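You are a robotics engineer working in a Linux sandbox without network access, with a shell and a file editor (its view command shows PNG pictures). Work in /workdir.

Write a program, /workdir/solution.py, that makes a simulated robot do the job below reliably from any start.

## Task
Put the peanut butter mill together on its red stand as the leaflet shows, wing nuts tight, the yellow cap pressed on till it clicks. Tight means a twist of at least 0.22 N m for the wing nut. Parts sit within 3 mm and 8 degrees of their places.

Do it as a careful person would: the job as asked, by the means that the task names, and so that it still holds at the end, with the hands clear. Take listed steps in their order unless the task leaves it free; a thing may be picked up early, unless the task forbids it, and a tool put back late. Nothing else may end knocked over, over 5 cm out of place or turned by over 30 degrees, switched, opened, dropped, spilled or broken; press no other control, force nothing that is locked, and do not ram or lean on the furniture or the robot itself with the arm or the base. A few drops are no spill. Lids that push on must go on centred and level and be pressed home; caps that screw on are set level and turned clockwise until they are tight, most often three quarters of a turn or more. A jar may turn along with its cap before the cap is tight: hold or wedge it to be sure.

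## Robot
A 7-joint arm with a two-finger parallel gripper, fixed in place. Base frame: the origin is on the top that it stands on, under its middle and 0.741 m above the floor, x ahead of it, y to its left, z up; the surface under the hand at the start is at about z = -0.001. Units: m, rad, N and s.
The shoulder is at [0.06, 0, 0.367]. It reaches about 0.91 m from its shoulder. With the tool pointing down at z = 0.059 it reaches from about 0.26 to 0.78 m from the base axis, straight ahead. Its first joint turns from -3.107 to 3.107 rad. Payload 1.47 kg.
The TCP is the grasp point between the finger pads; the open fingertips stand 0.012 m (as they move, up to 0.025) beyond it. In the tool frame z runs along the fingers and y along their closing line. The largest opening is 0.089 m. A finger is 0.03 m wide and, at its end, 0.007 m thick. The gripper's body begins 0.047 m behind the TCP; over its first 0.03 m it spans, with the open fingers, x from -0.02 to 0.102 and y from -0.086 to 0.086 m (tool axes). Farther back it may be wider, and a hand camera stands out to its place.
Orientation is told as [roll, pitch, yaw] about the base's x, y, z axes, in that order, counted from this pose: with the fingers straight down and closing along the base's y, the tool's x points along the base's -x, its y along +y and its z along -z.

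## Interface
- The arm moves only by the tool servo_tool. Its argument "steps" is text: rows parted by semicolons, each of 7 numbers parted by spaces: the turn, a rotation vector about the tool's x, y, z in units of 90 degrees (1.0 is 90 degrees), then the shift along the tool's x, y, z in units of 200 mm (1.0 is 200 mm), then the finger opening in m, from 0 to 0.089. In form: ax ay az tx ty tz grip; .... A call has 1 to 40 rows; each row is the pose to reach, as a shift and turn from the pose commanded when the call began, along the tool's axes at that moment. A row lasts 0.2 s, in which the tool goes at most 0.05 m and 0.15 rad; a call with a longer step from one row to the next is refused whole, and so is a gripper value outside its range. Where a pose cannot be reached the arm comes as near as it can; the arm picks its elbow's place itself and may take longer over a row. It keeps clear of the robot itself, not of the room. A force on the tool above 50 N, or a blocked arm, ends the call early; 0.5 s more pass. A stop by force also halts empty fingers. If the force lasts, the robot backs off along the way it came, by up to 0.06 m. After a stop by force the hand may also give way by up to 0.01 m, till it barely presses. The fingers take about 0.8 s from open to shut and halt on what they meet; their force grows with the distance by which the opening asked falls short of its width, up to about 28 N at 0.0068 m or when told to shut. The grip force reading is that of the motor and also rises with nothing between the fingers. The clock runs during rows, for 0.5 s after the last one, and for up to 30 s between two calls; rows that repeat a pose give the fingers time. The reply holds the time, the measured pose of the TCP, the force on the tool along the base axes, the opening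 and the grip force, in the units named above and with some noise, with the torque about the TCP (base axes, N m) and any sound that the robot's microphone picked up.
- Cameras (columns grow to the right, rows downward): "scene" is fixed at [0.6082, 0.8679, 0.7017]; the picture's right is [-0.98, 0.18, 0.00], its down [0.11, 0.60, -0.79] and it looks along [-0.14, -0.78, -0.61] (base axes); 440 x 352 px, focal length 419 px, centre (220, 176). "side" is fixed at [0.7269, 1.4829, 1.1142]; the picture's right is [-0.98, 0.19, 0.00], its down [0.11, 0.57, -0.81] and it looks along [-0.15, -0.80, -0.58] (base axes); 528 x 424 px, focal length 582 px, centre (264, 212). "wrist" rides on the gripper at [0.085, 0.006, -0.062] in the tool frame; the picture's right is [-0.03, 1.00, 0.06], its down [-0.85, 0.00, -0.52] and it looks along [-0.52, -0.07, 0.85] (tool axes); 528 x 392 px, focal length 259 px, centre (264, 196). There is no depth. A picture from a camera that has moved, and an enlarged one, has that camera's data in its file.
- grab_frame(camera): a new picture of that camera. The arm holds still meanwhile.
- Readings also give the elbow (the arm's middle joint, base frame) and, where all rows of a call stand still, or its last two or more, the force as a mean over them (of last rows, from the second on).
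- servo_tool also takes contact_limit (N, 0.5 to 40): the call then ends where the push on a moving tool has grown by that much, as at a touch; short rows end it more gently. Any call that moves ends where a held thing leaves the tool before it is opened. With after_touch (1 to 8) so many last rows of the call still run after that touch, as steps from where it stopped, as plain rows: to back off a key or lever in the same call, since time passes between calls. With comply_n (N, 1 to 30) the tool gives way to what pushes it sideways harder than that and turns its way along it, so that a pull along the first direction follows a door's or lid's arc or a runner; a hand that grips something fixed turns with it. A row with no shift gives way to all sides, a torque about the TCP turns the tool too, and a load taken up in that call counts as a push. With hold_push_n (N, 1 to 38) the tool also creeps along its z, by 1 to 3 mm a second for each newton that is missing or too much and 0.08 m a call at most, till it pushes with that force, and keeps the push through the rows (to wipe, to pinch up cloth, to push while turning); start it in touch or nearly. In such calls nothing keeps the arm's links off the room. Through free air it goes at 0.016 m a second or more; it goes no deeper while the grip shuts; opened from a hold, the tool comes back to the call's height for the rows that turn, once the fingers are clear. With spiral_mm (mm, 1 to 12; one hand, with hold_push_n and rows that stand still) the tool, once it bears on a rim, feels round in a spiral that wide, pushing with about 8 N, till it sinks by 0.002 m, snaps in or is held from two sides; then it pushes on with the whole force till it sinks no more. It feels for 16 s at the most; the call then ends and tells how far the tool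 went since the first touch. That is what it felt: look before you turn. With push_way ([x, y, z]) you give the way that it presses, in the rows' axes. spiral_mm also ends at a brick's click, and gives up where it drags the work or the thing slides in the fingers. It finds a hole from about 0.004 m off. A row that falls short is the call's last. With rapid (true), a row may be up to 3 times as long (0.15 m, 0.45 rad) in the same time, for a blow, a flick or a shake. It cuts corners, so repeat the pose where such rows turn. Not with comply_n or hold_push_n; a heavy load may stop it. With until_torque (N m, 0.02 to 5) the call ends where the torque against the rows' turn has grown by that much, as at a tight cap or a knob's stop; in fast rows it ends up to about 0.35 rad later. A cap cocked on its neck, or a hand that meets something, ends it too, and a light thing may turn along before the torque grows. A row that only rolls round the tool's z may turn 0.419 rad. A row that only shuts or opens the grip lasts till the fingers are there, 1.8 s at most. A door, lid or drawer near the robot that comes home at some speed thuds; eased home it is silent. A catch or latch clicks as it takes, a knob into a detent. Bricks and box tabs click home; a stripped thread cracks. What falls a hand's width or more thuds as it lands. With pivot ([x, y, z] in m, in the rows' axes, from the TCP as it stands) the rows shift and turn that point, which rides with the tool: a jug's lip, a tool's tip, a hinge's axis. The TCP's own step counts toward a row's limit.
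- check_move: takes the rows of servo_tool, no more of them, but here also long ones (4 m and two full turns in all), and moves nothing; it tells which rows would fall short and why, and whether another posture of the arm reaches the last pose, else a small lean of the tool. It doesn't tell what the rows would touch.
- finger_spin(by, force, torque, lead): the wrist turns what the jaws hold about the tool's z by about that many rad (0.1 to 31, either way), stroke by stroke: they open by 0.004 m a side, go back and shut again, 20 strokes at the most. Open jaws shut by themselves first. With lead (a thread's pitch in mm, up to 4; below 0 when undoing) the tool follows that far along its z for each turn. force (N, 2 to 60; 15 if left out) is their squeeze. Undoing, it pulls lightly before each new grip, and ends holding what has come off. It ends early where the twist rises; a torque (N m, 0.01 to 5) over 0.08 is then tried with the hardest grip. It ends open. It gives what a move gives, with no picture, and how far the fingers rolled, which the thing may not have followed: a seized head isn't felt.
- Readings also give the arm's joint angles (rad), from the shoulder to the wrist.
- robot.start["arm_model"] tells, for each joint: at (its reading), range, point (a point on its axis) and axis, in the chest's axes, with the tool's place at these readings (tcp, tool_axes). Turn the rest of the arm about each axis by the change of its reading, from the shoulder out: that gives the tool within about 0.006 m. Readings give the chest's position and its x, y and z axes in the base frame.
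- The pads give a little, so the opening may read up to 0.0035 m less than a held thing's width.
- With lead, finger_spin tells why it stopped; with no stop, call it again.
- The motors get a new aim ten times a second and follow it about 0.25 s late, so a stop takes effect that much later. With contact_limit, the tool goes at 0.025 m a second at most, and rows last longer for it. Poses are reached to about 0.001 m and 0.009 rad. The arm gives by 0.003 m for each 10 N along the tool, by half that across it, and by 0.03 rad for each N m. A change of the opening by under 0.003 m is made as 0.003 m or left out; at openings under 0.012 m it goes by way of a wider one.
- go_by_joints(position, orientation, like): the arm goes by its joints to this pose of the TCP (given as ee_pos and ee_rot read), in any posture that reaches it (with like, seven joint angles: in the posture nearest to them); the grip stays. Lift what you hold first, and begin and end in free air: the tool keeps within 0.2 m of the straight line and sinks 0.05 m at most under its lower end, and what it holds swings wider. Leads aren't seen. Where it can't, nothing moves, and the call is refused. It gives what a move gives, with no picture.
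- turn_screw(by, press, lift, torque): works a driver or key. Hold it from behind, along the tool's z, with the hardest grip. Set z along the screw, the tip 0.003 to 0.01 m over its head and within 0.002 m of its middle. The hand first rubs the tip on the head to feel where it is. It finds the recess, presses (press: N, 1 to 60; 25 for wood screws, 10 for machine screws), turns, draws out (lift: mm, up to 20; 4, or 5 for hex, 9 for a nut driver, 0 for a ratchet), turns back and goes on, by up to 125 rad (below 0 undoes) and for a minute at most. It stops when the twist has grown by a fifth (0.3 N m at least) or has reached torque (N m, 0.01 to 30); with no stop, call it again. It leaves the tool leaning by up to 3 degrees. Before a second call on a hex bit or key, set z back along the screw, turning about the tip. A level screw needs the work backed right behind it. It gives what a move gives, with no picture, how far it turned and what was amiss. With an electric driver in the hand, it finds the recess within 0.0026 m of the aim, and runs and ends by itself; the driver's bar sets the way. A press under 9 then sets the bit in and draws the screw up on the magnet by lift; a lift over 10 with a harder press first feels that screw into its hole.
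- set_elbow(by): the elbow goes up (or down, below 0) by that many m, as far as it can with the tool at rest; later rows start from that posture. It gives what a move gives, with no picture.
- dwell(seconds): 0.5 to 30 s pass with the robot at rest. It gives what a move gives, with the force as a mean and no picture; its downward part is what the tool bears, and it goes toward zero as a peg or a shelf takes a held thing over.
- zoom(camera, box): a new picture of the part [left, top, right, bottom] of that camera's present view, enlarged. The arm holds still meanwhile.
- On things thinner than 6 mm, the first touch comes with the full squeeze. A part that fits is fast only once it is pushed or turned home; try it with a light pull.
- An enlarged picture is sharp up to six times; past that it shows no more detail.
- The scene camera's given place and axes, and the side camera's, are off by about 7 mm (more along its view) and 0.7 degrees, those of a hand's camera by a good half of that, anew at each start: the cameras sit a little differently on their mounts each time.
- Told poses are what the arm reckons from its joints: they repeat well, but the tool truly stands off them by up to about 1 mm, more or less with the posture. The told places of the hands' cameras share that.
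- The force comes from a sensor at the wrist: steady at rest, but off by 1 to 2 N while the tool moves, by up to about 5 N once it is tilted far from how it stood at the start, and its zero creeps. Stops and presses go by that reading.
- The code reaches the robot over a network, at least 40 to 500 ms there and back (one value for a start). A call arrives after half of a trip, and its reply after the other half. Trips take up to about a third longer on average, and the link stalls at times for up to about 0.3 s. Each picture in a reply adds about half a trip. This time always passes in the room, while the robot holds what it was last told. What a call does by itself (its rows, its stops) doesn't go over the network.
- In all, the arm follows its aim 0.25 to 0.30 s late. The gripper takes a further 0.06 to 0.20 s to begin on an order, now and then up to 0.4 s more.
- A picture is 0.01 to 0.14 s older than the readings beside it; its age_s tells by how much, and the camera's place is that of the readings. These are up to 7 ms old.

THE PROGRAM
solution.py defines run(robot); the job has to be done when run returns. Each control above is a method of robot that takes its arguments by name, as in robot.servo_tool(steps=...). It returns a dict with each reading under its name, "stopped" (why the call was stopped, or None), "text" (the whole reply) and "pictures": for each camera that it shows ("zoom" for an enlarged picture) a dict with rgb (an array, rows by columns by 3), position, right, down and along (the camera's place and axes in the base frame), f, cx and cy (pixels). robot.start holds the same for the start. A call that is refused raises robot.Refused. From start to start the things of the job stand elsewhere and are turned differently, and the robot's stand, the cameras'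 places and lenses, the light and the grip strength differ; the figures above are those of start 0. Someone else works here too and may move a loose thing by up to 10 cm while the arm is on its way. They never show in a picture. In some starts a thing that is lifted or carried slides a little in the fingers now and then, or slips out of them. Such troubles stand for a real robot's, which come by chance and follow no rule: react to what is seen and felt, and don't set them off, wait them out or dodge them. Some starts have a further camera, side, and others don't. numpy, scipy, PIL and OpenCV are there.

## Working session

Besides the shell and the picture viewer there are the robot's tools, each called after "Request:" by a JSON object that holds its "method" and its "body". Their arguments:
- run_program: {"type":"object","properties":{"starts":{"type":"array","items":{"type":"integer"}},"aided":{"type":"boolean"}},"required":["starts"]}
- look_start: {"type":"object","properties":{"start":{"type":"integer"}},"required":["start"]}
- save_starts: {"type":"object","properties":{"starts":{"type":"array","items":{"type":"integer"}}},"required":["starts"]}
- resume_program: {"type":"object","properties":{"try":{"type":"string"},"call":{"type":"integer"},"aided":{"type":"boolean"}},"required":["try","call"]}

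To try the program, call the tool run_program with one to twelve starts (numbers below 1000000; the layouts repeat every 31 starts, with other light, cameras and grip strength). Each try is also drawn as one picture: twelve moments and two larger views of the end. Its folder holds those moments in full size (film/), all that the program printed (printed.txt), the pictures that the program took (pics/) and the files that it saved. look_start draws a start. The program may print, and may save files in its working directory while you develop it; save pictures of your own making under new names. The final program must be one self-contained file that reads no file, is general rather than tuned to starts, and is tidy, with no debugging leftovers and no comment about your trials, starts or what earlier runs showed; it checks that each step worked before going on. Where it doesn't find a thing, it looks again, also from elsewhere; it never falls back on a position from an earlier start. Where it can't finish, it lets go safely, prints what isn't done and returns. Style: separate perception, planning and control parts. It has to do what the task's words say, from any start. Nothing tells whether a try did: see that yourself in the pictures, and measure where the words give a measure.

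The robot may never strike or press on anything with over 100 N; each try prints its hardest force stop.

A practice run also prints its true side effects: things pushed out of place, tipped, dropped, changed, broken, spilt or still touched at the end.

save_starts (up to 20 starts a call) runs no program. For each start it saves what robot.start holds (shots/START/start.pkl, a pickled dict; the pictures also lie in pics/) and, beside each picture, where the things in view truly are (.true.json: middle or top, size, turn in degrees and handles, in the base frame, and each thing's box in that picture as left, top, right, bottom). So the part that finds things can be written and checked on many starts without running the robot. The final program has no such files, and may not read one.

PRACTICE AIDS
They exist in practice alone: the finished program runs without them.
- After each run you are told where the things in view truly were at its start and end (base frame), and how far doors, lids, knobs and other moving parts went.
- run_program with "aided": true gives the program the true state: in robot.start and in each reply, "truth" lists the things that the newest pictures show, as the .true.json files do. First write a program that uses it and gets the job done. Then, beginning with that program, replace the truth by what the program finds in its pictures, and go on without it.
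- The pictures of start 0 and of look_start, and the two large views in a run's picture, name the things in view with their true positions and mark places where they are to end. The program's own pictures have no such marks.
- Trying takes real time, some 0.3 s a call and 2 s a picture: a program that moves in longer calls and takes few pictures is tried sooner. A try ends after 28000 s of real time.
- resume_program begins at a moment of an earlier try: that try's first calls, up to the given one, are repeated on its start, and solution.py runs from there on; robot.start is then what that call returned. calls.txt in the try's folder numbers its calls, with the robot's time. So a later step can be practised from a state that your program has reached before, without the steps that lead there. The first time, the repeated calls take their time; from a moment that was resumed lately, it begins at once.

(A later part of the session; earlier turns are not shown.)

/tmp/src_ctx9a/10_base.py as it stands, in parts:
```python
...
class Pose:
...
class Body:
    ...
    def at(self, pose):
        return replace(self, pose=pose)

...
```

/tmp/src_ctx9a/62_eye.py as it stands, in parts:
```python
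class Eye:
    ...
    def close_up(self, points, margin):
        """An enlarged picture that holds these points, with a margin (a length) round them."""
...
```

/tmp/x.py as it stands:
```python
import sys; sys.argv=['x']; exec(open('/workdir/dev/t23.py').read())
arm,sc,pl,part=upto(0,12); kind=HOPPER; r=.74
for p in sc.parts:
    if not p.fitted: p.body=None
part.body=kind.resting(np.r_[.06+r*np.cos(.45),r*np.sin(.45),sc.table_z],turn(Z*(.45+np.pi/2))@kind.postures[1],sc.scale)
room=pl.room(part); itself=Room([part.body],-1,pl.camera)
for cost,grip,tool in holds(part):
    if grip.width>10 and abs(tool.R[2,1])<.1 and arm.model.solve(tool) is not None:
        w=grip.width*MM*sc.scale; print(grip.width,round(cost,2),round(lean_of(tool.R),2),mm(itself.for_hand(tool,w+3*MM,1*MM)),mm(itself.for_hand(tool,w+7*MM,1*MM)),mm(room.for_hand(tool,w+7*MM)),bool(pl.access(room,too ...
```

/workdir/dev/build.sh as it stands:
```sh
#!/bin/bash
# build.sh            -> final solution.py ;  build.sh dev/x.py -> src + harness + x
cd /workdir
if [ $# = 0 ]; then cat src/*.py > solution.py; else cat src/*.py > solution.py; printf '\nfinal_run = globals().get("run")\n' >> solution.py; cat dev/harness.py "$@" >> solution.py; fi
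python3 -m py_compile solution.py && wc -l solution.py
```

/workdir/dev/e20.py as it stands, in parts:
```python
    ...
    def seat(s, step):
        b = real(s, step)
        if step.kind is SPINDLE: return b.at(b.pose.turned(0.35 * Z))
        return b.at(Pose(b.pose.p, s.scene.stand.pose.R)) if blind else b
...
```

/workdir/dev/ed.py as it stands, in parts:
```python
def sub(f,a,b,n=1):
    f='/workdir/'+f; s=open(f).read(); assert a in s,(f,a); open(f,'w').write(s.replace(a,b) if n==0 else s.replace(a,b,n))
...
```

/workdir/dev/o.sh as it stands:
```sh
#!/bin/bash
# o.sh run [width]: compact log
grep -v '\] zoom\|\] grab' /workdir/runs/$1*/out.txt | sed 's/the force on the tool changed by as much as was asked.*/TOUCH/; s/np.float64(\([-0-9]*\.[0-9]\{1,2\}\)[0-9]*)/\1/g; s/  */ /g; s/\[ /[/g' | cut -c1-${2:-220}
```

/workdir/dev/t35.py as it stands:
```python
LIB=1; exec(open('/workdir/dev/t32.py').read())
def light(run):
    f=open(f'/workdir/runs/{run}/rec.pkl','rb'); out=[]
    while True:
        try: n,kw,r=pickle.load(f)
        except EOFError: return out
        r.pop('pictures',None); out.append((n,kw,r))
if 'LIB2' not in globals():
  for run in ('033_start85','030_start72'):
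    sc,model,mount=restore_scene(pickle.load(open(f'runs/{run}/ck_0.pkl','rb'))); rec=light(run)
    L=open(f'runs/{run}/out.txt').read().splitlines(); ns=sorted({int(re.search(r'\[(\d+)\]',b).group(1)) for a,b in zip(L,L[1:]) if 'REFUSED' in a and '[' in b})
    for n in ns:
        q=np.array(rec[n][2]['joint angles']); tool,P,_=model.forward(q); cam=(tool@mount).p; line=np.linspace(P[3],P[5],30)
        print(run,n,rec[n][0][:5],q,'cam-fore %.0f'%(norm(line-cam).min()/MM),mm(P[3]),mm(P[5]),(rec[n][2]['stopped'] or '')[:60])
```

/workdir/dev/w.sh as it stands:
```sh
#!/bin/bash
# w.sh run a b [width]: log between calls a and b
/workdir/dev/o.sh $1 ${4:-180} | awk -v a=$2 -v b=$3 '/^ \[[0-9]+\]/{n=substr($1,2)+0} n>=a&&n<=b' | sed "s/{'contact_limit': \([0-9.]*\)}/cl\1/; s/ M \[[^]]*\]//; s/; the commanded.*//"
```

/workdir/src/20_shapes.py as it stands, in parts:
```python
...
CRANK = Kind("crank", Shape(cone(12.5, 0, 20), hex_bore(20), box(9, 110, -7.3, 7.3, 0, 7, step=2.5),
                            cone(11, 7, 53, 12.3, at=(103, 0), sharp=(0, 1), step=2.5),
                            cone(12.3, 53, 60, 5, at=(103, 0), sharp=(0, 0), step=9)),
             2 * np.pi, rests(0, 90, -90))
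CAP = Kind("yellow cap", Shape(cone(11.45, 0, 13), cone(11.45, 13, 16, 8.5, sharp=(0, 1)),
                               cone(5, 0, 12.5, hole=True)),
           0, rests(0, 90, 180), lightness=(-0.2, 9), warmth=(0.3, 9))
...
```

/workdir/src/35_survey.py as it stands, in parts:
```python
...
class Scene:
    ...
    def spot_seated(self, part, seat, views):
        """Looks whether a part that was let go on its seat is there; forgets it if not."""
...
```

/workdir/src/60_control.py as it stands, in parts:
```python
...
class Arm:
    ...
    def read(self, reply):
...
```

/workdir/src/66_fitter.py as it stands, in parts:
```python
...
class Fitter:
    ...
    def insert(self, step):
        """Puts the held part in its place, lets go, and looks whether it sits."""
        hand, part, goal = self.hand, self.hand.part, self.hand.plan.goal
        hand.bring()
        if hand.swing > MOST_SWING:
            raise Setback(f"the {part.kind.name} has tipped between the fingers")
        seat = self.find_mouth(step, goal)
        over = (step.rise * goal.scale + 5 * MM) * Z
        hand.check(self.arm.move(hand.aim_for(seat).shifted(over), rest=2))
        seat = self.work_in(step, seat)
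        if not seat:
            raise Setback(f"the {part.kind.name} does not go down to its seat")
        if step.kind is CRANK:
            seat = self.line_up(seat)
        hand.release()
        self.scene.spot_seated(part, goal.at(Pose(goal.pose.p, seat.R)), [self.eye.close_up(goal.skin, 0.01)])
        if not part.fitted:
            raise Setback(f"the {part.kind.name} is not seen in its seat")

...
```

Request:
{"method": "run_program", "body": {"starts": [106,112,149,102], "aided": true}}

```text
start 106: the program ran to its end; ended at 1083 s after 600 calls; force stops 0; side effects: none; picture: runs/037_start106/film.png
truly, at the start (base frame, m): brass bush middle [0.44, 0.456, 0.014], turned 126.0 degrees; white thrust ring middle [0.504, 0.39, 0.003], turned -4.0 degrees; mill spindle middle [0.313, 0.255, 0.08], turned 118.0 degrees; toothed grinding plate middle [0.429, 0.146, 0.009], turned -142.0 degrees; feed worm middle [0.412, 0.253, 0.03], turned 18.0 degrees; red upper plate middle [0.74, 0.311, 0.011], turned 2.0 degrees; black spacer middle [0.679, 0.051, 0.008], turned 90.0 degrees; blue spring middle [0.699, 0.168, 0.007], turned -81.0 degrees; black spacer middle [0.569, 0.19, 0.008], turned 59.0 degrees; blue spring middle [0.495, 0.14, 0.007], turned 149.0 degrees; steel hopper middle [0.295, 0.384, 0.027], turned -172.0 degrees; mill crank middle [0.615, 0.382, 0.028], turned -70.0 degrees; wing nut middle [0.413, 0.024, 0.007], turned -157.0 degrees; wing nut middle [0.494, 0.451, 0.007], turned 178.0 degrees; yellow end cap middle [0.185, 0.196, 0.007], turned -134.0 degrees; spindle block middle [0.313, 0.255, 0.019], turned -22.0 degrees
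truly, at the end (base frame, m): brass bush middle [0.531, 0.273, 0.056], turned 113.0 degrees; white thrust ring middle [0.531, 0.273, 0.075], turned -20.0 degrees; mill spindle middle [0.532, 0.273, 0.12], turned 130.0 degrees; toothed grinding plate middle [0.532, 0.272, 0.093], turned -54.0 degrees; feed worm middle [0.532, 0.273, 0.135], turned 11.0 degrees; red upper plate middle [0.531, 0.273, 0.105], turned 2.0 degrees; black spacer middle [0.463, 0.27, 0.085], turned -103.0 degrees; blue spring middle [0.601, 0.275, 0.109], turned -64.0 degrees; black spacer middle [0.6, 0.276, 0.085], turned 122.0 degrees; blue spring middle [0.463, 0.271, 0.109], turned 166.0 degrees; steel hopper middle [0.531, 0.273, 0.135], turned 162.0 degrees; mill crank middle [0.582, 0.281, 0.192], turned 9.0 degrees; wing nut middle [0.463, 0.27, 0.128], turned 56.0 degrees; wing nut middle [0.601, 0.275, 0.128], turned -155.0 degrees; yellow end cap middle [0.533, 0.273, 0.195], turned -117.0 degrees; spindle block middle [0.313, 0.255, 0.019], turned -22.0 degrees
[0] blind 1
[600] The mill is put together.
[600] calls 600 real 1282 cpu 68 sim 1083.4

start 112: the program ran to its end; ended at 1241 s after 601 calls; force stops 0; side effects: none; picture: runs/037_start112/film.png
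truly, at the start (base frame, m): brass bush middle [0.602, 0.037, 0.013], turned 76.0 degrees; white thrust ring middle [0.484, 0.108, 0.002], turned -115.0 degrees; mill spindle middle [0.321, -0.018, 0.079], turned -93.0 degrees; toothed grinding plate middle [0.644, -0.205, 0.008], turned -96.0 degrees; feed worm middle [0.237, -0.16, 0.029], turned -67.0 degrees; red upper plate middle [0.715, -0.052, 0.01], turned -19.0 degrees; black spacer middle [0.585, -0.23, 0.007], turned 52.0 degrees; blue spring middle [0.269, 0.135, 0.006], turned 50.0 degrees; black spacer middle [0.796, -0.144, 0.007], turned 139.0 degrees; blue spring middle [0.75, -0.162, 0.006], turned -6.0 degrees; steel hopper middle [0.471, -0.3, 0.026], turned 85.0 degrees; mill crank middle [0.767, 0.138, 0.027], turned 87.0 degrees; wing nut middle [0.593, 0.137, 0.006], turned -7.0 degrees; wing nut middle [0.293, -0.125, 0.006], turned 101.0 degrees; yellow end cap middle [0.488, -0.221, 0.006], turned 52.0 degrees; spindle block middle [0.321, -0.018, 0.018], turned -5.0 degrees
truly, at the end (base frame, m): white thrust ring middle [0.532, -0.051, 0.073], turned 170.0 degrees; mill spindle middle [0.532, -0.051, 0.118], turned -111.0 degrees; toothed grinding plate middle [0.532, -0.051, 0.091], turned -115.0 degrees; feed worm middle [0.532, -0.051, 0.132], turned -51.0 degrees; red upper plate middle [0.532, -0.052, 0.103], turned 0.0 degrees; black spacer middle [0.6, -0.051, 0.083], turned 71.0 degrees; blue spring middle [0.464, -0.053, 0.107], turned 52.0 degrees; black spacer middle [0.464, -0.052, 0.083], turned 111.0 degrees; blue spring middle [0.6, -0.051, 0.107], turned 11.0 degrees; steel hopper middle [0.532, -0.052, 0.133], turned 177.0 degrees; mill crank middle [0.582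, -0.043, 0.189], turned 9.0 degrees; wing nut middle [0.599, -0.051, 0.125], turned -7.0 degrees; wing nut middle [0.464, -0.052, 0.125], turned 9.0 degrees; yellow end cap middle [0.533, -0.051, 0.192], turned 82.0 degrees; spindle block middle [0.321, -0.018, 0.018], turned -5.0 degrees
[0] blind 1
[423] Setback: the arm did not get through.
[601] The mill is put together.
[601] calls 601 real 1517 cpu 64 sim 1240.6

start 149: the program ran to its end; ended at 1080 s after 573 calls; force stops 0; side effects: none; picture: runs/037_start149/film.png
truly, at the start (base frame, m): brass bush middle [0.12, -0.219, 0.011], turned 4.0 degrees; white thrust ring middle [0.186, -0.478, 0.0], turned -164.0 degrees; mill spindle middle [0.233, -0.292, 0.075], turned -99.0 degrees; toothed grinding plate middle [0.339, -0.487, 0.006], turned 62.0 degrees; feed worm middle [0.343, -0.275, 0.027], turned 28.0 degrees; red upper plate middle [0.651, -0.058, 0.008], turned -83.0 degrees; black spacer middle [0.308, -0.156, 0.005], turned -157.0 degrees; blue spring middle [0.546, -0.341, 0.004], turned 171.0 degrees; black spacer middle [0.309, -0.376, 0.005], turned -112.0 degrees; blue spring middle [0.667, -0.315, 0.004], turned -99.0 degrees; steel hopper middle [0.345, -0.089, 0.024], turned -69.0 degrees; mill crank middle [0.512, -0.057, 0.024], turned 79.0 degrees; wing nut middle [0.794, -0.111, 0.004], turned 139.0 degrees; wing nut middle [0.386, -0.375, 0.004], turned 138.0 degrees; yellow end cap middle [0.717, -0.228, 0.004], turned -24.0 degrees; spindle block middle [0.233, -0.292, 0.015], turned 15.0 degrees
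truly, at the end (base frame, m): brass bush middle [0.493, -0.197, 0.052], turned -98.0 degrees; white thrust ring middle [0.494, -0.198, 0.07], turned -72.0 degrees; mill spindle middle [0.494, -0.197, 0.114], turned -56.0 degrees; toothed grinding plate middle [0.494, -0.198, 0.088], turned 64.0 degrees; feed worm middle [0.494, -0.198, 0.128], turned 4.0 degrees; red upper plate middle [0.494, -0.198, 0.099], turned -177.0 degrees; blue spring middle [0.426, -0.201, 0.103], turned 160.0 degrees; black spacer middle [0.56, -0.194, 0.079], turned -65.0 degrees; blue spring middle [0.56, -0.194, 0.103], turned -95.0 degrees; steel hopper middle [0.493, -0.198, 0.128], turned -158.0 degrees; mill crank middle [0.543, -0.194, 0.184], turned 4.0 degrees; wing nut middle [0.56, -0.194, 0.121], turned 82.0 degrees; wing nut middle [0.426, -0.201, 0.121], turned -173.0 degrees; yellow end cap middle [0.494, -0.197, 0.187], turned 70.0 degrees
[0] blind 0
[196] Setback: the upper plate slipped out of the fingers.
[571] The mill is put together.
[571] calls 571 real 1274 cpu 70 sim 1079.9

start 102: the program ran to its end; ended at 1116 s after 666 calls; force stops 0; side effects: none; picture: runs/037_start102/film.png
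truly, at the start (base frame, m): brass bush middle [0.785, 0.226, 0.007], turned -173.0 degrees; white thrust ring middle [0.38, 0.114, -0.004], turned 83.0 degrees; mill spindle middle [0.532, 0.109, 0.076], turned -65.0 degrees; toothed grinding plate middle [0.581, -0.049, 0.002], turned 41.0 degrees; feed worm middle [0.528, 0.324, 0.024], turned 76.0 degrees; red upper plate middle [0.267, -0.154, 0.004], turned -130.0 degrees; black spacer middle [0.426, 0.236, 0.001], turned 16.0 degrees; blue spring middle [0.341, 0.079, 0.0], turned -80.0 degrees; black spacer middle [0.367, -0.07, 0.001], turned -119.0 degrees; blue spring middle [0.188, -0.191, 0.0], turned -128.0 degrees; steel hopper middle [0.751, 0.077, 0.021], turned -18.0 degrees; mill crank middle [0.469, -0.213, 0.022], turned -124.0 degrees; wing nut middle [0.68, 0.273, 0.0], turned -142.0 degrees; wing nut middle [0.298, 0.088, 0.0], turned 57.0 degrees; yellow end cap middle [0.342, -0.198, 0.0], turned -56.0 degrees; spindle block middle [0.532, 0.109, 0.012], turned 178.0 degrees
truly, at the end (base frame, m): brass bush middle [0.421, 0.015, 0.051], turned -130.0 degrees; white thrust ring middle [0.421, 0.015, 0.07], turned 11.0 degrees; mill spindle middle [0.421, 0.015, 0.118], turned -119.0 degrees; toothed grinding plate middle [0.422, 0.015, 0.09], turned 57.0 degrees; feed worm middle [0.422, 0.015, 0.133], turned 60.0 degrees; red upper plate middle [0.421, 0.015, 0.103], turned -134.0 degrees; black spacer middle [0.472, 0.067, 0.081], turned 15.0 degrees; blue spring middle [0.371, -0.036, 0.107], turned 149.0 degrees; black spacer middle [0.372, -0.036, 0.081], turned -104.0 degrees; blue spring middle [0.471, 0.067, 0.107], turned -98.0 degrees; steel hopper middle [0.421, 0.014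, 0.134], turned 26.0 degrees; mill crank middle [0.396, -0.031, 0.193], turned -119.0 degrees; wing nut middle [0.371, -0.036, 0.126], turned -23.0 degrees; wing nut middle [0.472, 0.067, 0.126], turned 39.0 degrees; yellow end cap middle [0.421, 0.015, 0.196], turned -12.0 degrees; spindle block middle [0.532, 0.109, 0.012], turned 178.0 degrees
[0] blind 1
[579] Setback: the yellow cap is not seen in its seat.
[659] The mill is put together.
[659] calls 659 real 1472 cpu 76 sim 1115.7
```

```bash
cd /workdir && python3 dev/t42.py 037 | sed 's/  */ /g'; dev/w.sh 037_start102 480 582 150 | grep -v '^ \[.*\(servo\|go_by\).*t[0-9]* \[' | tail -32; dev/w.sh 037_start112 418 428 250
```

```text
037_start102 sc1.00 before [1.8 1.4] snap [-2.5 1.4] 17 end [ 0.4 -0. ] crank [50.7 14.3] 4 yaw 15 hop [1.1 0.7]
037_start106 sc0.96 before [2.5 0.1] snap [0.5 0.2] 24 end [1.5 0.2] crank [50.8 6.2] 4 yaw 7 hop [-0.5 0.3]
037_start112 sc0.94 before [4.3 0.5] snap [0.3 0.5] 24 end [1.3 0.5] crank [50.3 7.9] 4 yaw 8 hop [ 0.2 -0.5]
037_start149 sc0.93 before [2.8 0.3] snap [ 0.7 -1.5] 17 end [0.8 0.5] crank [49.9 0.7] 4 yaw 1 hop [-0.3 -0.5]
seated True [-0.5 0.1 0. ] [0. 0. 0.] [0.92 0.96] d[0.3 1. 0.8] yaw 28.0 tilt 0
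===== 13 crank call 532
 [533] dwell t935 {'seconds': 0.5} [454.9 -17.1 348.7] F [-0.3 0.3 -0.2] w 12.0 0.1 
refit True [0.8 -0.1 0. ] [0. 0. -0.2] [0.84 1. ] d[-0.4 0. 0.1] yaw -124.0 tilt 0
take [l0.00 y81 c0.0 > l0.00 y47 c0.0 =0.5] w14.6
 [538] servo t942 cl5 [477.1 -201.4 18.9] F [0. 0.3 0.1] w 30.7 0.0 
inhand True [0.6 -0.2 0. ] [-0. -0. 0.1] [0.84 0.78] d[0.1 0.9 -0.2] yaw -134.0 tilt 0
host [0.6 1. 0. ] [0.65 0.21]
 [546] servo t955 cl5 [395.7 -12. 210.3] F [-0.5 -0.1 1. ] w 13.9 23.1 stopped in row 20: TOUCH
gap 17.0 [0.5 0.2] d[0.3 0.3 -0.2] yaw -134.0 tilt 0
inhand True [-0.3 -0.1 0. ] [0. -0. -0.1] [0.86 0.77] d[-0.1 0.4 -0.7] yaw -134.0 tilt 0
 [550] servo t960 cl5 [396.8 -12.2 210.5] F [-0.6 0.7 0.2] w 13.9 22.8 stopped in row 7: TOUCH
gap 16.9 [1.3 -0. ] d[0.6 0.5 -0.1] yaw -134.0 tilt 0
 [553] servo t965 cl5 [397.7 -14. 206.9] F [-0.4 0.5 -1.2] w 13.9 22.7 stopped in row 9: TOUCH
gap 13.3 [0.4 -0.1] d[0.9 1. -0.5] yaw -131.0 tilt 0
inhand True [-0.5 0.6 0. ] [0. 0. -0.] [0.84 0.77] d[0.7 0.9 -0.3] yaw -131.0 tilt 0
 [557] servo t972 cl5 [396.6 -14.7 193.2] F [0.2 0.8 0.6] w 13.9 22.8 stopped in row 17: TOUCH
gap 0.1 [0.7 -0. ] d[-0.5 -0.1 -0.4] yaw -131.0 tilt 0
seated True [-2. -3. 0.] [1.4 -1.4 0.7] [0.76 0.91] d[-2. -4.4 -2.3] yaw -134.0 tilt 2
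===== 14 yellow cap call 561
 [562] dwell t980 {'seconds': 0.5} [393.2 -12.8 301.5] F [-0.3 0.7 -0.1] w 21.1 0.1 
refit True [0.4 0.6 0. ] [0. 0. -0.] [0.95 1. ] d[0.7 -0.1 0. ] yaw -56.0 tilt 0
take [l0.00 y5 c0.4 > l0.00 y-1 c0.0 =0.8] w22.9
 [568] servo t988 cl5 [341.4 -198.1 20.4] F [-0.3 0.2 0.3] w 38.4 0.1 
inhand True [0.4 0.1 0. ] [0. 0. 0.1] [0.78 1. ] d[-0.2 -0.1 -0.3] yaw -25.0 tilt 0
host [2.1 3.5 0. ] [0.74 0.21]
 [576] servo t1000 cl5 [419.9 11.8 218.6] F [-0.4 0.5 1.1] w 22.8 22.5 stopped in row 17: TOUCH
gap 0.2 [0.8 0.2] d[0.7 0.2 -0.1] yaw -25.0 tilt 0
seated False [0. 0. 0.] [0. 0. 0.] [0.16 1. ] d[-1.7 -4. 0.1] yaw -25.0 tilt 2
PRINT Setback: the yellow cap is not seen in its seat.
===== 14 yellow cap call 579
SEARCH
 [418] servo t821 [463.5 -52.3 152.5] F [-0.8 -0.2 -0.3] w 3.6 26.0 
 [419] servo t824 {'until_torque': 0.1} [463.4 -52.3 152.4] F [-0.3 -0.5 -0.5] w 3.6 26.1 stopped in row 7: the torque grew by the amount asked
 [420] servo t825 [463.3 -52.2 152.3] F [-0.2 -0.5 -0.4] w 3.6 25.7 
 [421] servo t827 [463.3 -52.2 152.3] F [-0.1 -0.6 -0.4] w 3.6 25.8 
 [422] servo t828 [463.3 -52.2 152.3] F [-0.1 -0.6 -0.4] w 13.9 0.2 
 [423] servo t831 cl6 [463.4 -51.6 160.7] F [-0.4 -0.2 0.7] w 13.9 0.1 stopped in row 5: TOUCH
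PRINT Setback: the arm did not get through.
 [424] servo t833 cl20 [463. -52.4 181.2] F [-0.1 -0.5 -0.4] w 13.9 0.1 
===== 10 wing nut call 424
 [425] go_by t835 [463.9 -52. 222.2] F [-0.2 -0.6 -0.5] w 13.9 0.1 
seated True [-0. 0.4 0. ] [0. 0. 0.1] [0.91 0.94] d[0.6 -0.2 -0.2] yaw 40.0 tilt 0
 [427] servo t840 cl6 [463.2 -51.8 152.6] F [-0.3 -0.6 -0.3] w 13.9 0.1 
 [428] servo t842 [463.4 -52.1 152.7] F [0.6 -1.6 -0.3] w 3.6 25.6 
```

```bash
cd /workdir && dev/o.sh 037_start112 150 | awk '/^ \[[0-9]+\]/{n=substr($1,2)+0} n>=409&&n<=442' | sed "s/{'contact_limit': \([0-9.]*\)}/cl\1/; s/{'until_torque': 0.1}/UT/"
```

```text
 [409] servo t793 cl6 [463.6 -51.6 153.6] F [0. -0.3 -0.5] M [0.08 -0.01 0. ] w 13.9 0.1 
 [410] servo t795 [463.7 -51.7 153.8] F [0.3 -0.3 -0.5] M [0.09 0. -0.01] w 3.6 26.0 
 [411] servo t801 UT [463.6 -51.9 153.2] F [0.6 -0.6 -0.5] M [0.09 -0.08 0.01] w 3.6 25.7 
 [412] servo t803 [463.6 -51.9 154.1] F [-0.3 -0.5 -0.5] M [0.11 -0.04 0.01] w 13.9 0.1 
 [413] servo t807 cl6 [463.2 -52.4 153.2] F [-0.3 -0.5 -0.4] M [0.12 -0.05 0.01] w 13.9 0.0 
 [414] servo t809 [463.4 -52.4 153.2] F [0.9 -0.7 -0.4] M [0.1 -0.07 0.02] w 3.6 26.1 
 [415] servo t814 UT [463.6 -51.7 152.5] F [2.3 1.6 -0.5] M [0.15 -0.03 0.04] w 3.6 26.5 
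 [416] servo t815 [463.6 -52.3 153.3] F [-0.2 -0.5 -0.5] M [0.12 -0.03 0.01] w 13.9 0.1 
 [417] servo t819 cl6 [463.6 -52.4 152.4] F [-0.1 -0.5 -0.4] M [0.11 -0.02 0.01] w 13.9 0.1 
 [418] servo t821 [463.5 -52.3 152.5] F [-0.8 -0.2 -0.3] M [0.09 -0.01 0.01] w 3.6 26.0 
 [419] servo t824 UT [463.4 -52.3 152.4] F [-0.3 -0.5 -0.5] M [0.15 -0.04 -0.02] w 3.6 26.1 stopped in row 7: the torque grew by th
 [420] servo t825 [463.3 -52.2 152.3] F [-0.2 -0.5 -0.4] M [0.13 -0.02 0.02] w 3.6 25.7 
 [421] servo t827 [463.3 -52.2 152.3] F [-0.1 -0.6 -0.4] M [0.15 -0.04 0.05] w 3.6 25.8 
 [422] servo t828 [463.3 -52.2 152.3] F [-0.1 -0.6 -0.4] M [0.14 -0.01 0. ] w 13.9 0.2 
 [423] servo t831 cl6 [463.4 -51.6 160.7] F [-0.4 -0.2 0.7] M [0.12 0. 0. ] w 13.9 0.1 stopped in row 5: TOUCH
PRINT Setback: the arm did not get through.
 [424] servo t833 cl20 [463. -52.4 181.2] F [-0.1 -0.5 -0.4] M [0.12 -0.01 0.01] w 13.9 0.1 
===== 10 wing nut call 424
 [425] go_by t835 [463.9 -52. 222.2] F [-0.2 -0.6 -0.5] M [0.12 -0.02 0. ] w 13.9 0.1 
seated True [-0. 0.4 0. ] [0. 0. 0.1] [0.91 0.94] d[0.6 -0.2 -0.2] yaw 40.0 tilt 0
 [427] servo t840 cl6 [463.2 -51.8 152.6] F [-0.3 -0.6 -0.3] M [0.14 -0.03 0. ] w 13.9 0.1 
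 [428] servo t842 [463.4 -52.1 152.7] F [0.6 -1.6 -0.3] M [0.09 -0.06 -0.01] w 3.6 25.6 
 [429] servo t843 UT [463.4 -52. 152.7] F [-0.3 -1.3 0.2] M [0.07 0.02 -0.1 ] w 3.6 25.3 stopped in row 3: the torque grew by the a
 [430] servo t844 [463.4 -52. 152.7] F [-0.5 -1. 0.4] M [0.06 0.05 0.17] w 4.1 25.5 
 [431] servo t846 [463.4 -52. 152.7] F [-0.5 -1. -0.4] M [0.17 -0.11 0.16] w 4.1 26.0 
 [432] servo t848 [463.4 -52. 152.7] F [0.6 -0.6 -0.5] M [0.17 -0.14 0.26] w 4.1 26.2 
 [433] servo t849 [463.4 -52. 152.7] F [-0.5 -0.9 -0.4] M [0.17 -0.2 0.26] w 4.1 25.9 
 [434] servo t851 [463.4 -52. 152.7] F [-1.5 -1.2 0.6] M [0.14 -0.09 0.28] w 4.1 25.7 
 [435] servo t852 [463.4 -52. 152.7] F [-0.2 -1.1 0.9] M [0.08 0.24 0.37] w 4.1 25.8 
 [436] servo t854 [463.4 -52. 152.6] F [0.2 -0.9 0.6] M [0.09 0.17 0.3 ] w 4.1 26.4 
 [437] servo t855 [463.4 -52. 152.6] F [-0.1 -0.6 -0.3] M [0.13 -0.01 0.01] w 13.9 0.1 
 [438] servo t857 [463.8 -51.9 243.1] F [-0.3 -0.6 -0.3] M [0.13 -0.03 0. ] w 13.9 0.0 
===== 11 wing nut call 438
 [439] dwell t859 {'seconds': 0.5} [463.7 -52. 242.7] F [-0.1 -0.6 -0.4] M [0.12 -0.01 0. ] w 13.9 0.0 
 [440] servo t861 [463.7 -52. 242.7] F [-0.1 -0.5 -0.4] M [0.11 -0.01 0.01] w 52.1 0.1 
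 [441] go_by t864 [532.6 133.9 154.6] F [0.1 -0.6 -0.4] M [0.12 0.01 0. ] w 52.1 0.0 
 [442] go_by t866 [593.2 133.6 95. ] F [-0.1 -0.6 -0.6] M [0.13 -0.01 -0.01] w 52.1 0.0 
refit True [0.5 -0.6 0. ] [0. 0.3 -0.3] [0.81 1. ] d[-0.5 -0.5 -0. ] yaw -7.0 tilt 90
take [l-0.00 y-111 c0.0 > l1.57 y82 c0.0 =0.5] w38
```

```bash
cd /workdir && cat > /tmp/e.py <<'EOF'
exec(open('/workdir/dev/ed.py').read())
sub('src/66_fitter.py','''        self.scene.spot_seated(part, goal.at(Pose(goal.pose.p, seat.R)), [self.eye.close_up(goal.skin, 0.01)])
''','''        expected = goal.at(seat) if step.kind in (CRANK, CAP) else goal
        self.scene.spot_seated(part, expected, [self.eye.close_up(expected.skin, 0.01)])
''')
EOF
python3 /tmp/e.py; sed -n '/    def line_up/,/    def wind/p' src/66_fitter.py; dev/build.sh; cp -r src /tmp/src_ctx9b; dev/w.sh 037_start102 579 660 150 | grep -v '^ \[.*\(servo\|go_by\).*t[0-9]* \[' | tail -22
```

```text
    def line_up(self, seat):
        """Turns the held crank, and the spindle with it, to lie along the stand; gives its seat then."""
        twist = Z * wrap(self.scene.stand.pose.yaw - seat.yaw)
        if norm(twist) < 0.05:
            return seat
        arc = [self.arm.aim.turned(share * twist, seat.p) for share in np.linspace(0, 1, 12)]
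        self.hand.check(self.arm.follow(arc))
        return seat.turned(twist)

    def insert(self, step):
        """Puts the held part in its place, lets go, and looks whether it sits."""
        hand, part, goal = self.hand, self.hand.part, self.hand.plan.goal
        hand.bring()
        if hand.swing > MOST_SWING:
            raise Setback(f"the {part.kind.name} has tipped between the fingers")
        seat = self.find_mouth(step, goal)
        over = (step.rise * goal.scale + 5 * MM) * Z
        hand.check(self.arm.move(hand.aim_for(seat).shifted(over), rest=2))
        seat = self.work_in(step, seat)
        if not seat:
            raise Setback(f"the {part.kind.name} does not go down to its seat")
        if step.kind is CRANK:
            seat = self.line_up(seat)
        hand.release()
        expected = goal.at(seat) if step.kind in (CRANK, CAP) else goal
        self.scene.spot_seated(part, expected, [self.eye.close_up(expected.skin, 0.01)])
        if not part.fitted:
            raise Setback(f"the {part.kind.name} is not seen in its seat")

    def wind(self, angle, step, zero):
2425 solution.py
 [627] servo t1062 {'hold_push_n': 5, 'spiral_mm': 4, 'push_way': [0.0019999986666669337, 0.0, 0.9999980000006667]} [422.1 14.1 227.3] F [0. 0.5 4. ] 
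inhand True [-0.1 0.4 0. ] [-0. 0. 0.1] [0.82 1. ] d[0.8 0.2 -0.3] yaw -25.0 tilt 2
 [631] servo t1067 cl5 [421. 16.5 227.2] F [-0.1 0. 0.6] w 22.8 23.5 stopped in row 4: TOUCH
gap 8.3 [0.4 0.7] d[1. 1. -0.2] yaw -24.0 tilt 1
 [634] servo t1071 cl5 [421.5 15.7 227.2] F [0. 0.3 0.7] w 22.8 22.8 stopped in row 7: TOUCH
gap 8.3 [-0.3 -0.1] d[0.7 0.8 -0.2] yaw -20.0 tilt 1
 [637] servo t1075 cl5 [419.7 16.1 227.1] F [-0.1 0.4 0.7] w 22.8 22.9 stopped in row 7: TOUCH
gap 8.2 [-0. 0.3] d[1.4 0.4 -0.1] yaw -20.0 tilt 1
 [640] servo t1079 cl5 [421.5 17. 227.3] F [-0.4 0.3 0.7] w 22.8 23.3 stopped in row 7: TOUCH
gap 8.4 [0.8 0.2] d[0.6 0.5 -0.3] yaw -20.0 tilt 1
 [643] servo t1085 cl5 [420.5 15. 218.8] F [-0.8 -0.3 1.5] w 22.8 23.0 stopped in row 14: TOUCH
gap -0.1 [-0.2 0.2] d[1.6 0.5 0.2] yaw -20.0 tilt 1
seated True [-0.9 -1.6 0. ] [0. 0. -0.] [0.95 1. ] d[-0.7 -1. 0.1] yaw -12.0 tilt 1
 [650] servo t1095 cl3 [420.2 13.4 229.9] F [-0.3 0.2 1.3] w 0.0 18.3 stopped in row 13: TOUCH
 [651] servo t1098 {'hold_push_n': 10} [423.1 16. 229.7] F [-1.5 -0.6 9.8] w 0.0 16.0 
 [652] servo t1100 {'hold_push_n': 17} [423.3 15.7 228.3] F [-2.2 -0.3 17. ] w 0.0 16.7 heard: snap
 [653] servo t1103 {'hold_push_n': 15} [422.2 16.9 228.6] F [-1.2 -0.5 14.8] w 0.0 16.7 
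 [654] servo t1105 {'hold_push_n': 8} [420.2 15.3 228.7] F [0.3 -0.1 7.4] w 0.0 17.2 
 [655] servo t1108 {'hold_push_n': 5} [420.9 16.7 228.7] F [-0.2 -0.4 4.3] w 0.0 16.8 
 [656] servo t1110 {'hold_push_n': 5} [421.3 16.3 228.7] F [-0.3 -0.3 4.3] w 0.0 17.3 
PRINT The mill is put together.
PRINT calls 659 real 1472 cpu 76 sim 1115.7
```

```bash
cd /workdir && dev/build.sh && wc -l solution.py && awk 'length>120' src/*.py | head && python -c "import ast;ast.parse(open('solution.py').read())" && grep -n "truth\|open(\|pickle\|imwrite\|\.save(" solution.py | head; ls runs | tail -5
```

```text
2425 solution.py
2425 solution.py
036_start118
037_start102
037_start106
037_start112
037_start149
```

Request:
{"method": "run_program", "body": {"starts": [200,201,202,203,204,205]}}

```text
start 200: the program ran to its end; ended at 1087 s after 496 calls; force stops 0; side effects: none; picture: runs/038_start200/film.png
truly, at the start (base frame, m): brass bush middle [0.697, 0.437, 0.008], turned -79.0 degrees; white thrust ring middle [0.384, 0.44, -0.003], turned -123.0 degrees; mill spindle middle [0.614, 0.401, 0.078], turned 170.0 degrees; toothed grinding plate middle [0.345, 0.342, 0.003], turned -64.0 degrees; feed worm middle [0.601, 0.585, 0.025], turned -137.0 degrees; red upper plate middle [0.581, 0.157, 0.005], turned -126.0 degrees; black spacer middle [0.26, 0.221, 0.002], turned -26.0 degrees; blue spring middle [0.573, 0.288, 0.001], turned 101.0 degrees; black spacer middle [0.223, 0.195, 0.002], turned -56.0 degrees; blue spring middle [0.317, -0.083, 0.001], turned -177.0 degrees; steel hopper middle [0.784, 0.209, 0.022], turned -11.0 degrees; mill crank middle [0.302, 0.119, 0.023], turned -154.0 degrees; wing nut middle [0.335, -0.162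, 0.001], turned -147.0 degrees; wing nut middle [0.496, 0.281, 0.001], turned 146.0 degrees; yellow end cap middle [0.519, 0.366, 0.001], turned -54.0 degrees; leaflet middle [0.627, -0.114, 0.133], turned -131.0 degrees
truly, at the end (base frame, m): brass bush middle [0.438, 0.191, 0.052], turned -66.0 degrees; white thrust ring middle [0.438, 0.192, 0.071], turned -165.0 degrees; mill spindle middle [0.438, 0.192, 0.119], turned 167.0 degrees; toothed grinding plate middle [0.438, 0.192, 0.091], turned -73.0 degrees; feed worm middle [0.438, 0.191, 0.134], turned -133.0 degrees; red upper plate middle [0.438, 0.192, 0.104], turned 47.0 degrees; black spacer middle [0.39, 0.139, 0.082], turned 174.0 degrees; blue spring middle [0.488, 0.245, 0.108], turned 99.0 degrees; black spacer middle [0.488, 0.245, 0.082], turned -69.0 degrees; blue spring middle [0.389, 0.139, 0.108], turned -80.0 degrees; steel hopper middle [0.438, 0.191, 0.135], turned 140.0 degrees; mill crank middle [0.402, 0.153, 0.195], turned -133.0 degrees; wing nut middle [0.39, 0.139, 0.127], turned -41.0 degrees; wing nut middle [0.487, 0.245, 0.127], turned 33.0 degrees; yellow end cap middle [0.438, 0.192, 0.198], turned -67.0 degrees
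The mill is put together.

start 201: the program ran to its end; ended at 1196 s after 735 calls; force stops 0; side effects: none; picture: runs/038_start201/film.png
truly, at the start (base frame, m): brass bush middle [0.717, 0.14, 0.01], turned -109.0 degrees; white thrust ring middle [0.58, 0.345, -0.001], turned -122.0 degrees; mill spindle middle [0.659, 0.066, 0.076], turned -162.0 degrees; toothed grinding plate middle [0.309, 0.178, 0.005], turned -123.0 degrees; feed worm middle [0.641, 0.385, 0.026], turned -115.0 degrees; red upper plate middle [0.331, -0.265, 0.007], turned 90.0 degrees; black spacer middle [0.597, -0.08, 0.003], turned -50.0 degrees; blue spring middle [0.374, -0.042, 0.002], turned 114.0 degrees; black spacer middle [0.279, -0.093, 0.003], turned -158.0 degrees; blue spring middle [0.35, 0.091, 0.002], turned -138.0 degrees; steel hopper middle [0.819, 0.235, 0.023], turned 96.0 degrees; mill crank middle [0.492, -0.128, 0.023], turned -42.0 degrees; wing nut middle [0.474, 0.243, 0.003], turned 168.0 degrees; wing nut middle [0.43, 0.22, 0.003], turned 20.0 degrees; yellow end cap middle [0.378, -0.143, 0.002], turned 50.0 degrees; leaflet middle [0.763, -0.129, 0.127], turned -131.0 degrees
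truly, at the end (base frame, m): brass bush middle [0.467, 0.06, 0.052], turned -110.0 degrees; white thrust ring middle [0.467, 0.06, 0.07], turned 177.0 degrees; mill spindle middle [0.467, 0.06, 0.116], turned -135.0 degrees; toothed grinding plate middle [0.467, 0.06, 0.089], turned -75.0 degrees; feed worm middle [0.466, 0.06, 0.131], turned -134.0 degrees; red upper plate middle [0.467, 0.06, 0.101], turned -135.0 degrees; black spacer middle [0.417, 0.011, 0.08], turned -6.0 degrees; black spacer middle [0.516, 0.108, 0.08], turned -101.0 degrees; steel hopper middle [0.466, 0.059, 0.131], turned 47.0 degrees; mill crank middle [0.43, 0.025, 0.188], turned -135.0 degrees; wing nut middle [0.418, 0.011, 0.124], turned 0.0 degrees; wing nut middle [0.516, 0.108, 0.124], turned 48.0 degrees; yellow end cap middle [0.466, 0.06, 0.191], turned 94.0 degrees; spindle block middle [0.659, 0.066, 0.014], turned -134.0 degrees
Setback: the toothed plate slipped out of the fingers.
Setback: the crank slipped out of the fingers.
Setback: the crank slipped out of the fingers.
Setback: there is no way to take the crank.
Setback: the crank did not stay where it was put.
The mill is put together.

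start 202: the program ran to its end; ended at 958 s after 510 calls; force stops 0; side effects: none; picture: runs/038_start202/film.png
truly, at the start (base frame, m): brass bush middle [0.509, 0.38, 0.013], turned 18.0 degrees; white thrust ring middle [0.816, 0.215, 0.001], turned 119.0 degrees; mill spindle middle [0.539, 0.287, 0.081], turned -11.0 degrees; toothed grinding plate middle [0.584, 0.096, 0.008], turned 58.0 degrees; feed worm middle [0.455, -0.016, 0.03], turned -146.0 degrees; red upper plate middle [0.29, -0.112, 0.01], turned -110.0 degrees; black spacer middle [0.435, 0.324, 0.006], turned 128.0 degrees; blue spring middle [0.233, 0.214, 0.005], turned -2.0 degrees; black spacer middle [0.325, 0.249, 0.006], turned -36.0 degrees; blue spring middle [0.257, 0.089, 0.005], turned -126.0 degrees; steel hopper middle [0.679, 0.196, 0.026], turned 180.0 degrees; mill crank middle [0.485, -0.088, 0.027], turned -124.0 degrees; wing nut middle [0.28, -0.222, 0.006], turned -55.0 degrees; wing nut middle [0.363, 0.463, 0.006], turned 140.0 degrees; yellow end cap middle [0.363, 0.195, 0.005], turned 167.0 degrees; spindle block middle [0.539, 0.287, 0.018], turned -128.0 degrees
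truly, at the end (base frame, m): brass bush middle [0.428, 0.085, 0.056], turned -21.0 degrees; white thrust ring middle [0.428, 0.086, 0.075], turned 155.0 degrees; mill spindle middle [0.428, 0.085, 0.123], turned -9.0 degrees; toothed grinding plate middle [0.428, 0.086, 0.095], turned 51.0 degrees; feed worm middle [0.428, 0.085, 0.137], turned -129.0 degrees; red upper plate middle [0.429, 0.085, 0.107], turned -129.0 degrees; black spacer middle [0.383, 0.031, 0.086], turned 118.0 degrees; blue spring middle [0.383, 0.03, 0.111], turned 78.0 degrees; black spacer middle [0.473, 0.141, 0.086], turned -44.0 degrees; blue spring middle [0.472, 0.141, 0.111], turned -109.0 degrees; steel hopper middle [0.428, 0.085, 0.138], turned -159.0 degrees; mill crank middle [0.395, 0.044, 0.197], turned -129.0 degrees; wing nut middle [0.383, 0.03, 0.13], turned -76.0 degrees; wing nut middle [0.473, 0.14, 0.13], turned 79.0 degrees; yellow end cap middle [0.428, 0.085, 0.2], turned 113.0 degrees; spindle block middle [0.539, 0.286, 0.018], turned -128.0 degrees
Setback: the wing nut is not seen in its seat.
The mill is put together.

start 203: the program ran to its end; ended at 957 s after 549 calls; force stops 0; side effects: none; picture: runs/038_start203/film.png
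truly, at the start (base frame, m): brass bush middle [0.448, 0.415, 0.008], turned 122.0 degrees; white thrust ring middle [0.571, 0.072, -0.003], turned -151.0 degrees; mill spindle middle [0.518, 0.271, 0.075], turned 13.0 degrees; toothed grinding plate middle [0.626, 0.142, 0.004], turned 135.0 degrees; feed worm middle [0.643, 0.394, 0.025], turned -27.0 degrees; red upper plate middle [0.371, 0.255, 0.006], turned -140.0 degrees; black spacer middle [0.379, 0.401, 0.002], turned 65.0 degrees; blue spring middle [0.431, -0.179, 0.001], turned 106.0 degrees; black spacer middle [0.434, -0.04, 0.002], turned -22.0 degrees; blue spring middle [0.276, 0.061, 0.001], turned -126.0 degrees; steel hopper middle [0.719, 0.188, 0.022], turned 112.0 degrees; mill crank middle [0.339, -0.053, 0.022], turned 152.0 degrees; wing nut middle [0.616, 0.526, 0.002], turned 63.0 degrees; wing nut middle [0.6, 0.354, 0.002], turned -171.0 degrees; yellow end cap middle [0.312, 0.083, 0.001], turned -165.0 degrees
truly, at the end (base frame, m): brass bush middle [0.456, 0.137, 0.05], turned 99.0 degrees; white thrust ring middle [0.456, 0.137, 0.069], turned -113.0 degrees; mill spindle middle [0.456, 0.137, 0.115], turned -9.0 degrees; toothed grinding plate middle [0.457, 0.137, 0.088], turned 51.0 degrees; feed worm middle [0.456, 0.137, 0.129], turned -69.0 degrees; red upper plate middle [0.455, 0.136, 0.1], turned -128.0 degrees; black spacer middle [0.414, 0.082, 0.079], turned -92.0 degrees; black spacer middle [0.499, 0.19, 0.079], turned 15.0 degrees; blue spring middle [0.498, 0.19, 0.104], turned -150.0 degrees; steel hopper middle [0.455, 0.136, 0.13], turned -172.0 degrees; mill crank middle [0.424, 0.098, 0.187], turned -129.0 degrees; wing nut middle [0.498, 0.19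, 0.122], turned 103.0 degrees; wing nut middle [0.414, 0.082, 0.122], turned -4.0 degrees; yellow end cap middle [0.456, 0.137, 0.19], turned 128.0 degrees; spindle block middle [0.518, 0.271, 0.013], turned -139.0 degrees
Setback: the crank is not seen in its seat.
The mill is put together.

start 204: the program ran to its end; ended at 1198 s after 588 calls; force stops 0; side effects: none; picture: runs/038_start204/film.png
truly, at the start (base frame, m): brass bush middle [0.343, 0.341, 0.015], turned 2.0 degrees; white thrust ring middle [0.556, 0.093, 0.004], turned 143.0 degrees; mill spindle middle [0.479, 0.231, 0.083], turned -28.0 degrees; toothed grinding plate middle [0.704, 0.338, 0.01], turned 55.0 degrees; feed worm middle [0.823, 0.118, 0.032], turned -106.0 degrees; red upper plate middle [0.253, -0.08, 0.012], turned -143.0 degrees; black spacer middle [0.254, 0.175, 0.009], turned 89.0 degrees; blue spring middle [0.266, 0.027, 0.008], turned 37.0 degrees; black spacer middle [0.289, 0.129, 0.009], turned -20.0 degrees; blue spring middle [0.58, -0.032, 0.008], turned -143.0 degrees; steel hopper middle [0.636, 0.174, 0.029], turned -142.0 degrees; mill crank middle [0.458, -0.074, 0.029], turned 90.0 degrees; wing nut middle [0.38, -0.262, 0.008], turned 131.0 degrees; wing nut middle [0.382, -0.143, 0.008], turned 116.0 degrees; yellow end cap middle [0.536, 0.482, 0.008], turned 177.0 degrees; leaflet middle [0.642, -0.207, 0.133], turned -142.0 degrees
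truly, at the end (base frame, m): brass bush middle [0.412, 0.069, 0.058], turned -45.0 degrees; white thrust ring middle [0.413, 0.069, 0.077], turned 124.0 degrees; mill spindle middle [0.412, 0.07, 0.124], turned -19.0 degrees; toothed grinding plate middle [0.413, 0.07, 0.096], turned 41.0 degrees; feed worm middle [0.412, 0.07, 0.138], turned -79.0 degrees; red upper plate middle [0.412, 0.07, 0.108], turned 40.0 degrees; black spacer middle [0.465, 0.115, 0.087], turned 69.0 degrees; black spacer middle [0.358, 0.024, 0.087], turned 4.0 degrees; steel hopper middle [0.412, 0.07, 0.139], turned -99.0 degrees; mill crank middle [0.373, 0.036, 0.197], turned -139.0 degrees; wing nut middle [0.465, 0.115, 0.131], turned 21.0 degrees; wing nut middle [0.358, 0.024, 0.131], turned -146.0 degrees; yellow end cap middle [0.412, 0.07, 0.2], turned 143.0 degrees; spindle block middle [0.479, 0.231, 0.02], turned -125.0 degrees
Setback: the brass bush is not between the fingers.
Setback: the brass bush is not where it was.
Setback: the upper plate slipped out of the fingers.
The mill is put together.

start 205: the program ran to its end; ended at 885 s after 467 calls; force stops 0; side effects: none; picture: runs/038_start205/film.png
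truly, at the start (base frame, m): brass bush middle [0.602, 0.037, 0.013], turned 76.0 degrees; white thrust ring middle [0.484, 0.108, 0.002], turned -115.0 degrees; mill spindle middle [0.321, -0.018, 0.079], turned -93.0 degrees; toothed grinding plate middle [0.644, -0.205, 0.008], turned -96.0 degrees; feed worm middle [0.237, -0.16, 0.029], turned -67.0 degrees; red upper plate middle [0.715, -0.052, 0.01], turned -19.0 degrees; black spacer middle [0.585, -0.23, 0.007], turned 52.0 degrees; black spacer middle [0.796, -0.144, 0.007], turned 139.0 degrees; blue spring middle [0.75, -0.162, 0.006], turned -6.0 degrees; steel hopper middle [0.471, -0.3, 0.026], turned 85.0 degrees; mill crank middle [0.767, 0.138, 0.027], turned 87.0 degrees; wing nut middle [0.593, 0.137, 0.006], turned -7.0 degrees; wing nut middle [0.293, -0.125, 0.006], turned 101.0 degrees; yellow end cap middle [0.488, -0.221, 0.006], turned 52.0 degrees; spindle block middle [0.321, -0.018, 0.018], turned -5.0 degrees
truly, at the end (base frame, m): brass bush middle [0.532, -0.051, 0.054], turned 56.0 degrees; white thrust ring middle [0.532, -0.051, 0.073], turned -129.0 degrees; mill spindle middle [0.532, -0.051, 0.118], turned -119.0 degrees; toothed grinding plate middle [0.532, -0.052, 0.091], turned -119.0 degrees; feed worm middle [0.532, -0.051, 0.132], turned -59.0 degrees; red upper plate middle [0.531, -0.052, 0.103], turned 0.0 degrees; black spacer middle [0.6, -0.051, 0.083], turned 67.0 degrees; black spacer middle [0.464, -0.052, 0.083], turned 110.0 degrees; steel hopper middle [0.532, -0.051, 0.133], turned 101.0 degrees; mill crank middle [0.582, -0.05, 0.189], turned 1.0 degrees; wing nut middle [0.599, -0.051, 0.125], turned -10.0 degrees; wing nut middle [0.464, -0.052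, 0.125], turned 171.0 degrees; yellow end cap middle [0.533, -0.051, 0.192], turned 80.0 degrees; spindle block middle [0.321, -0.018, 0.018], turned -5.0 degrees
The mill is put together.
```

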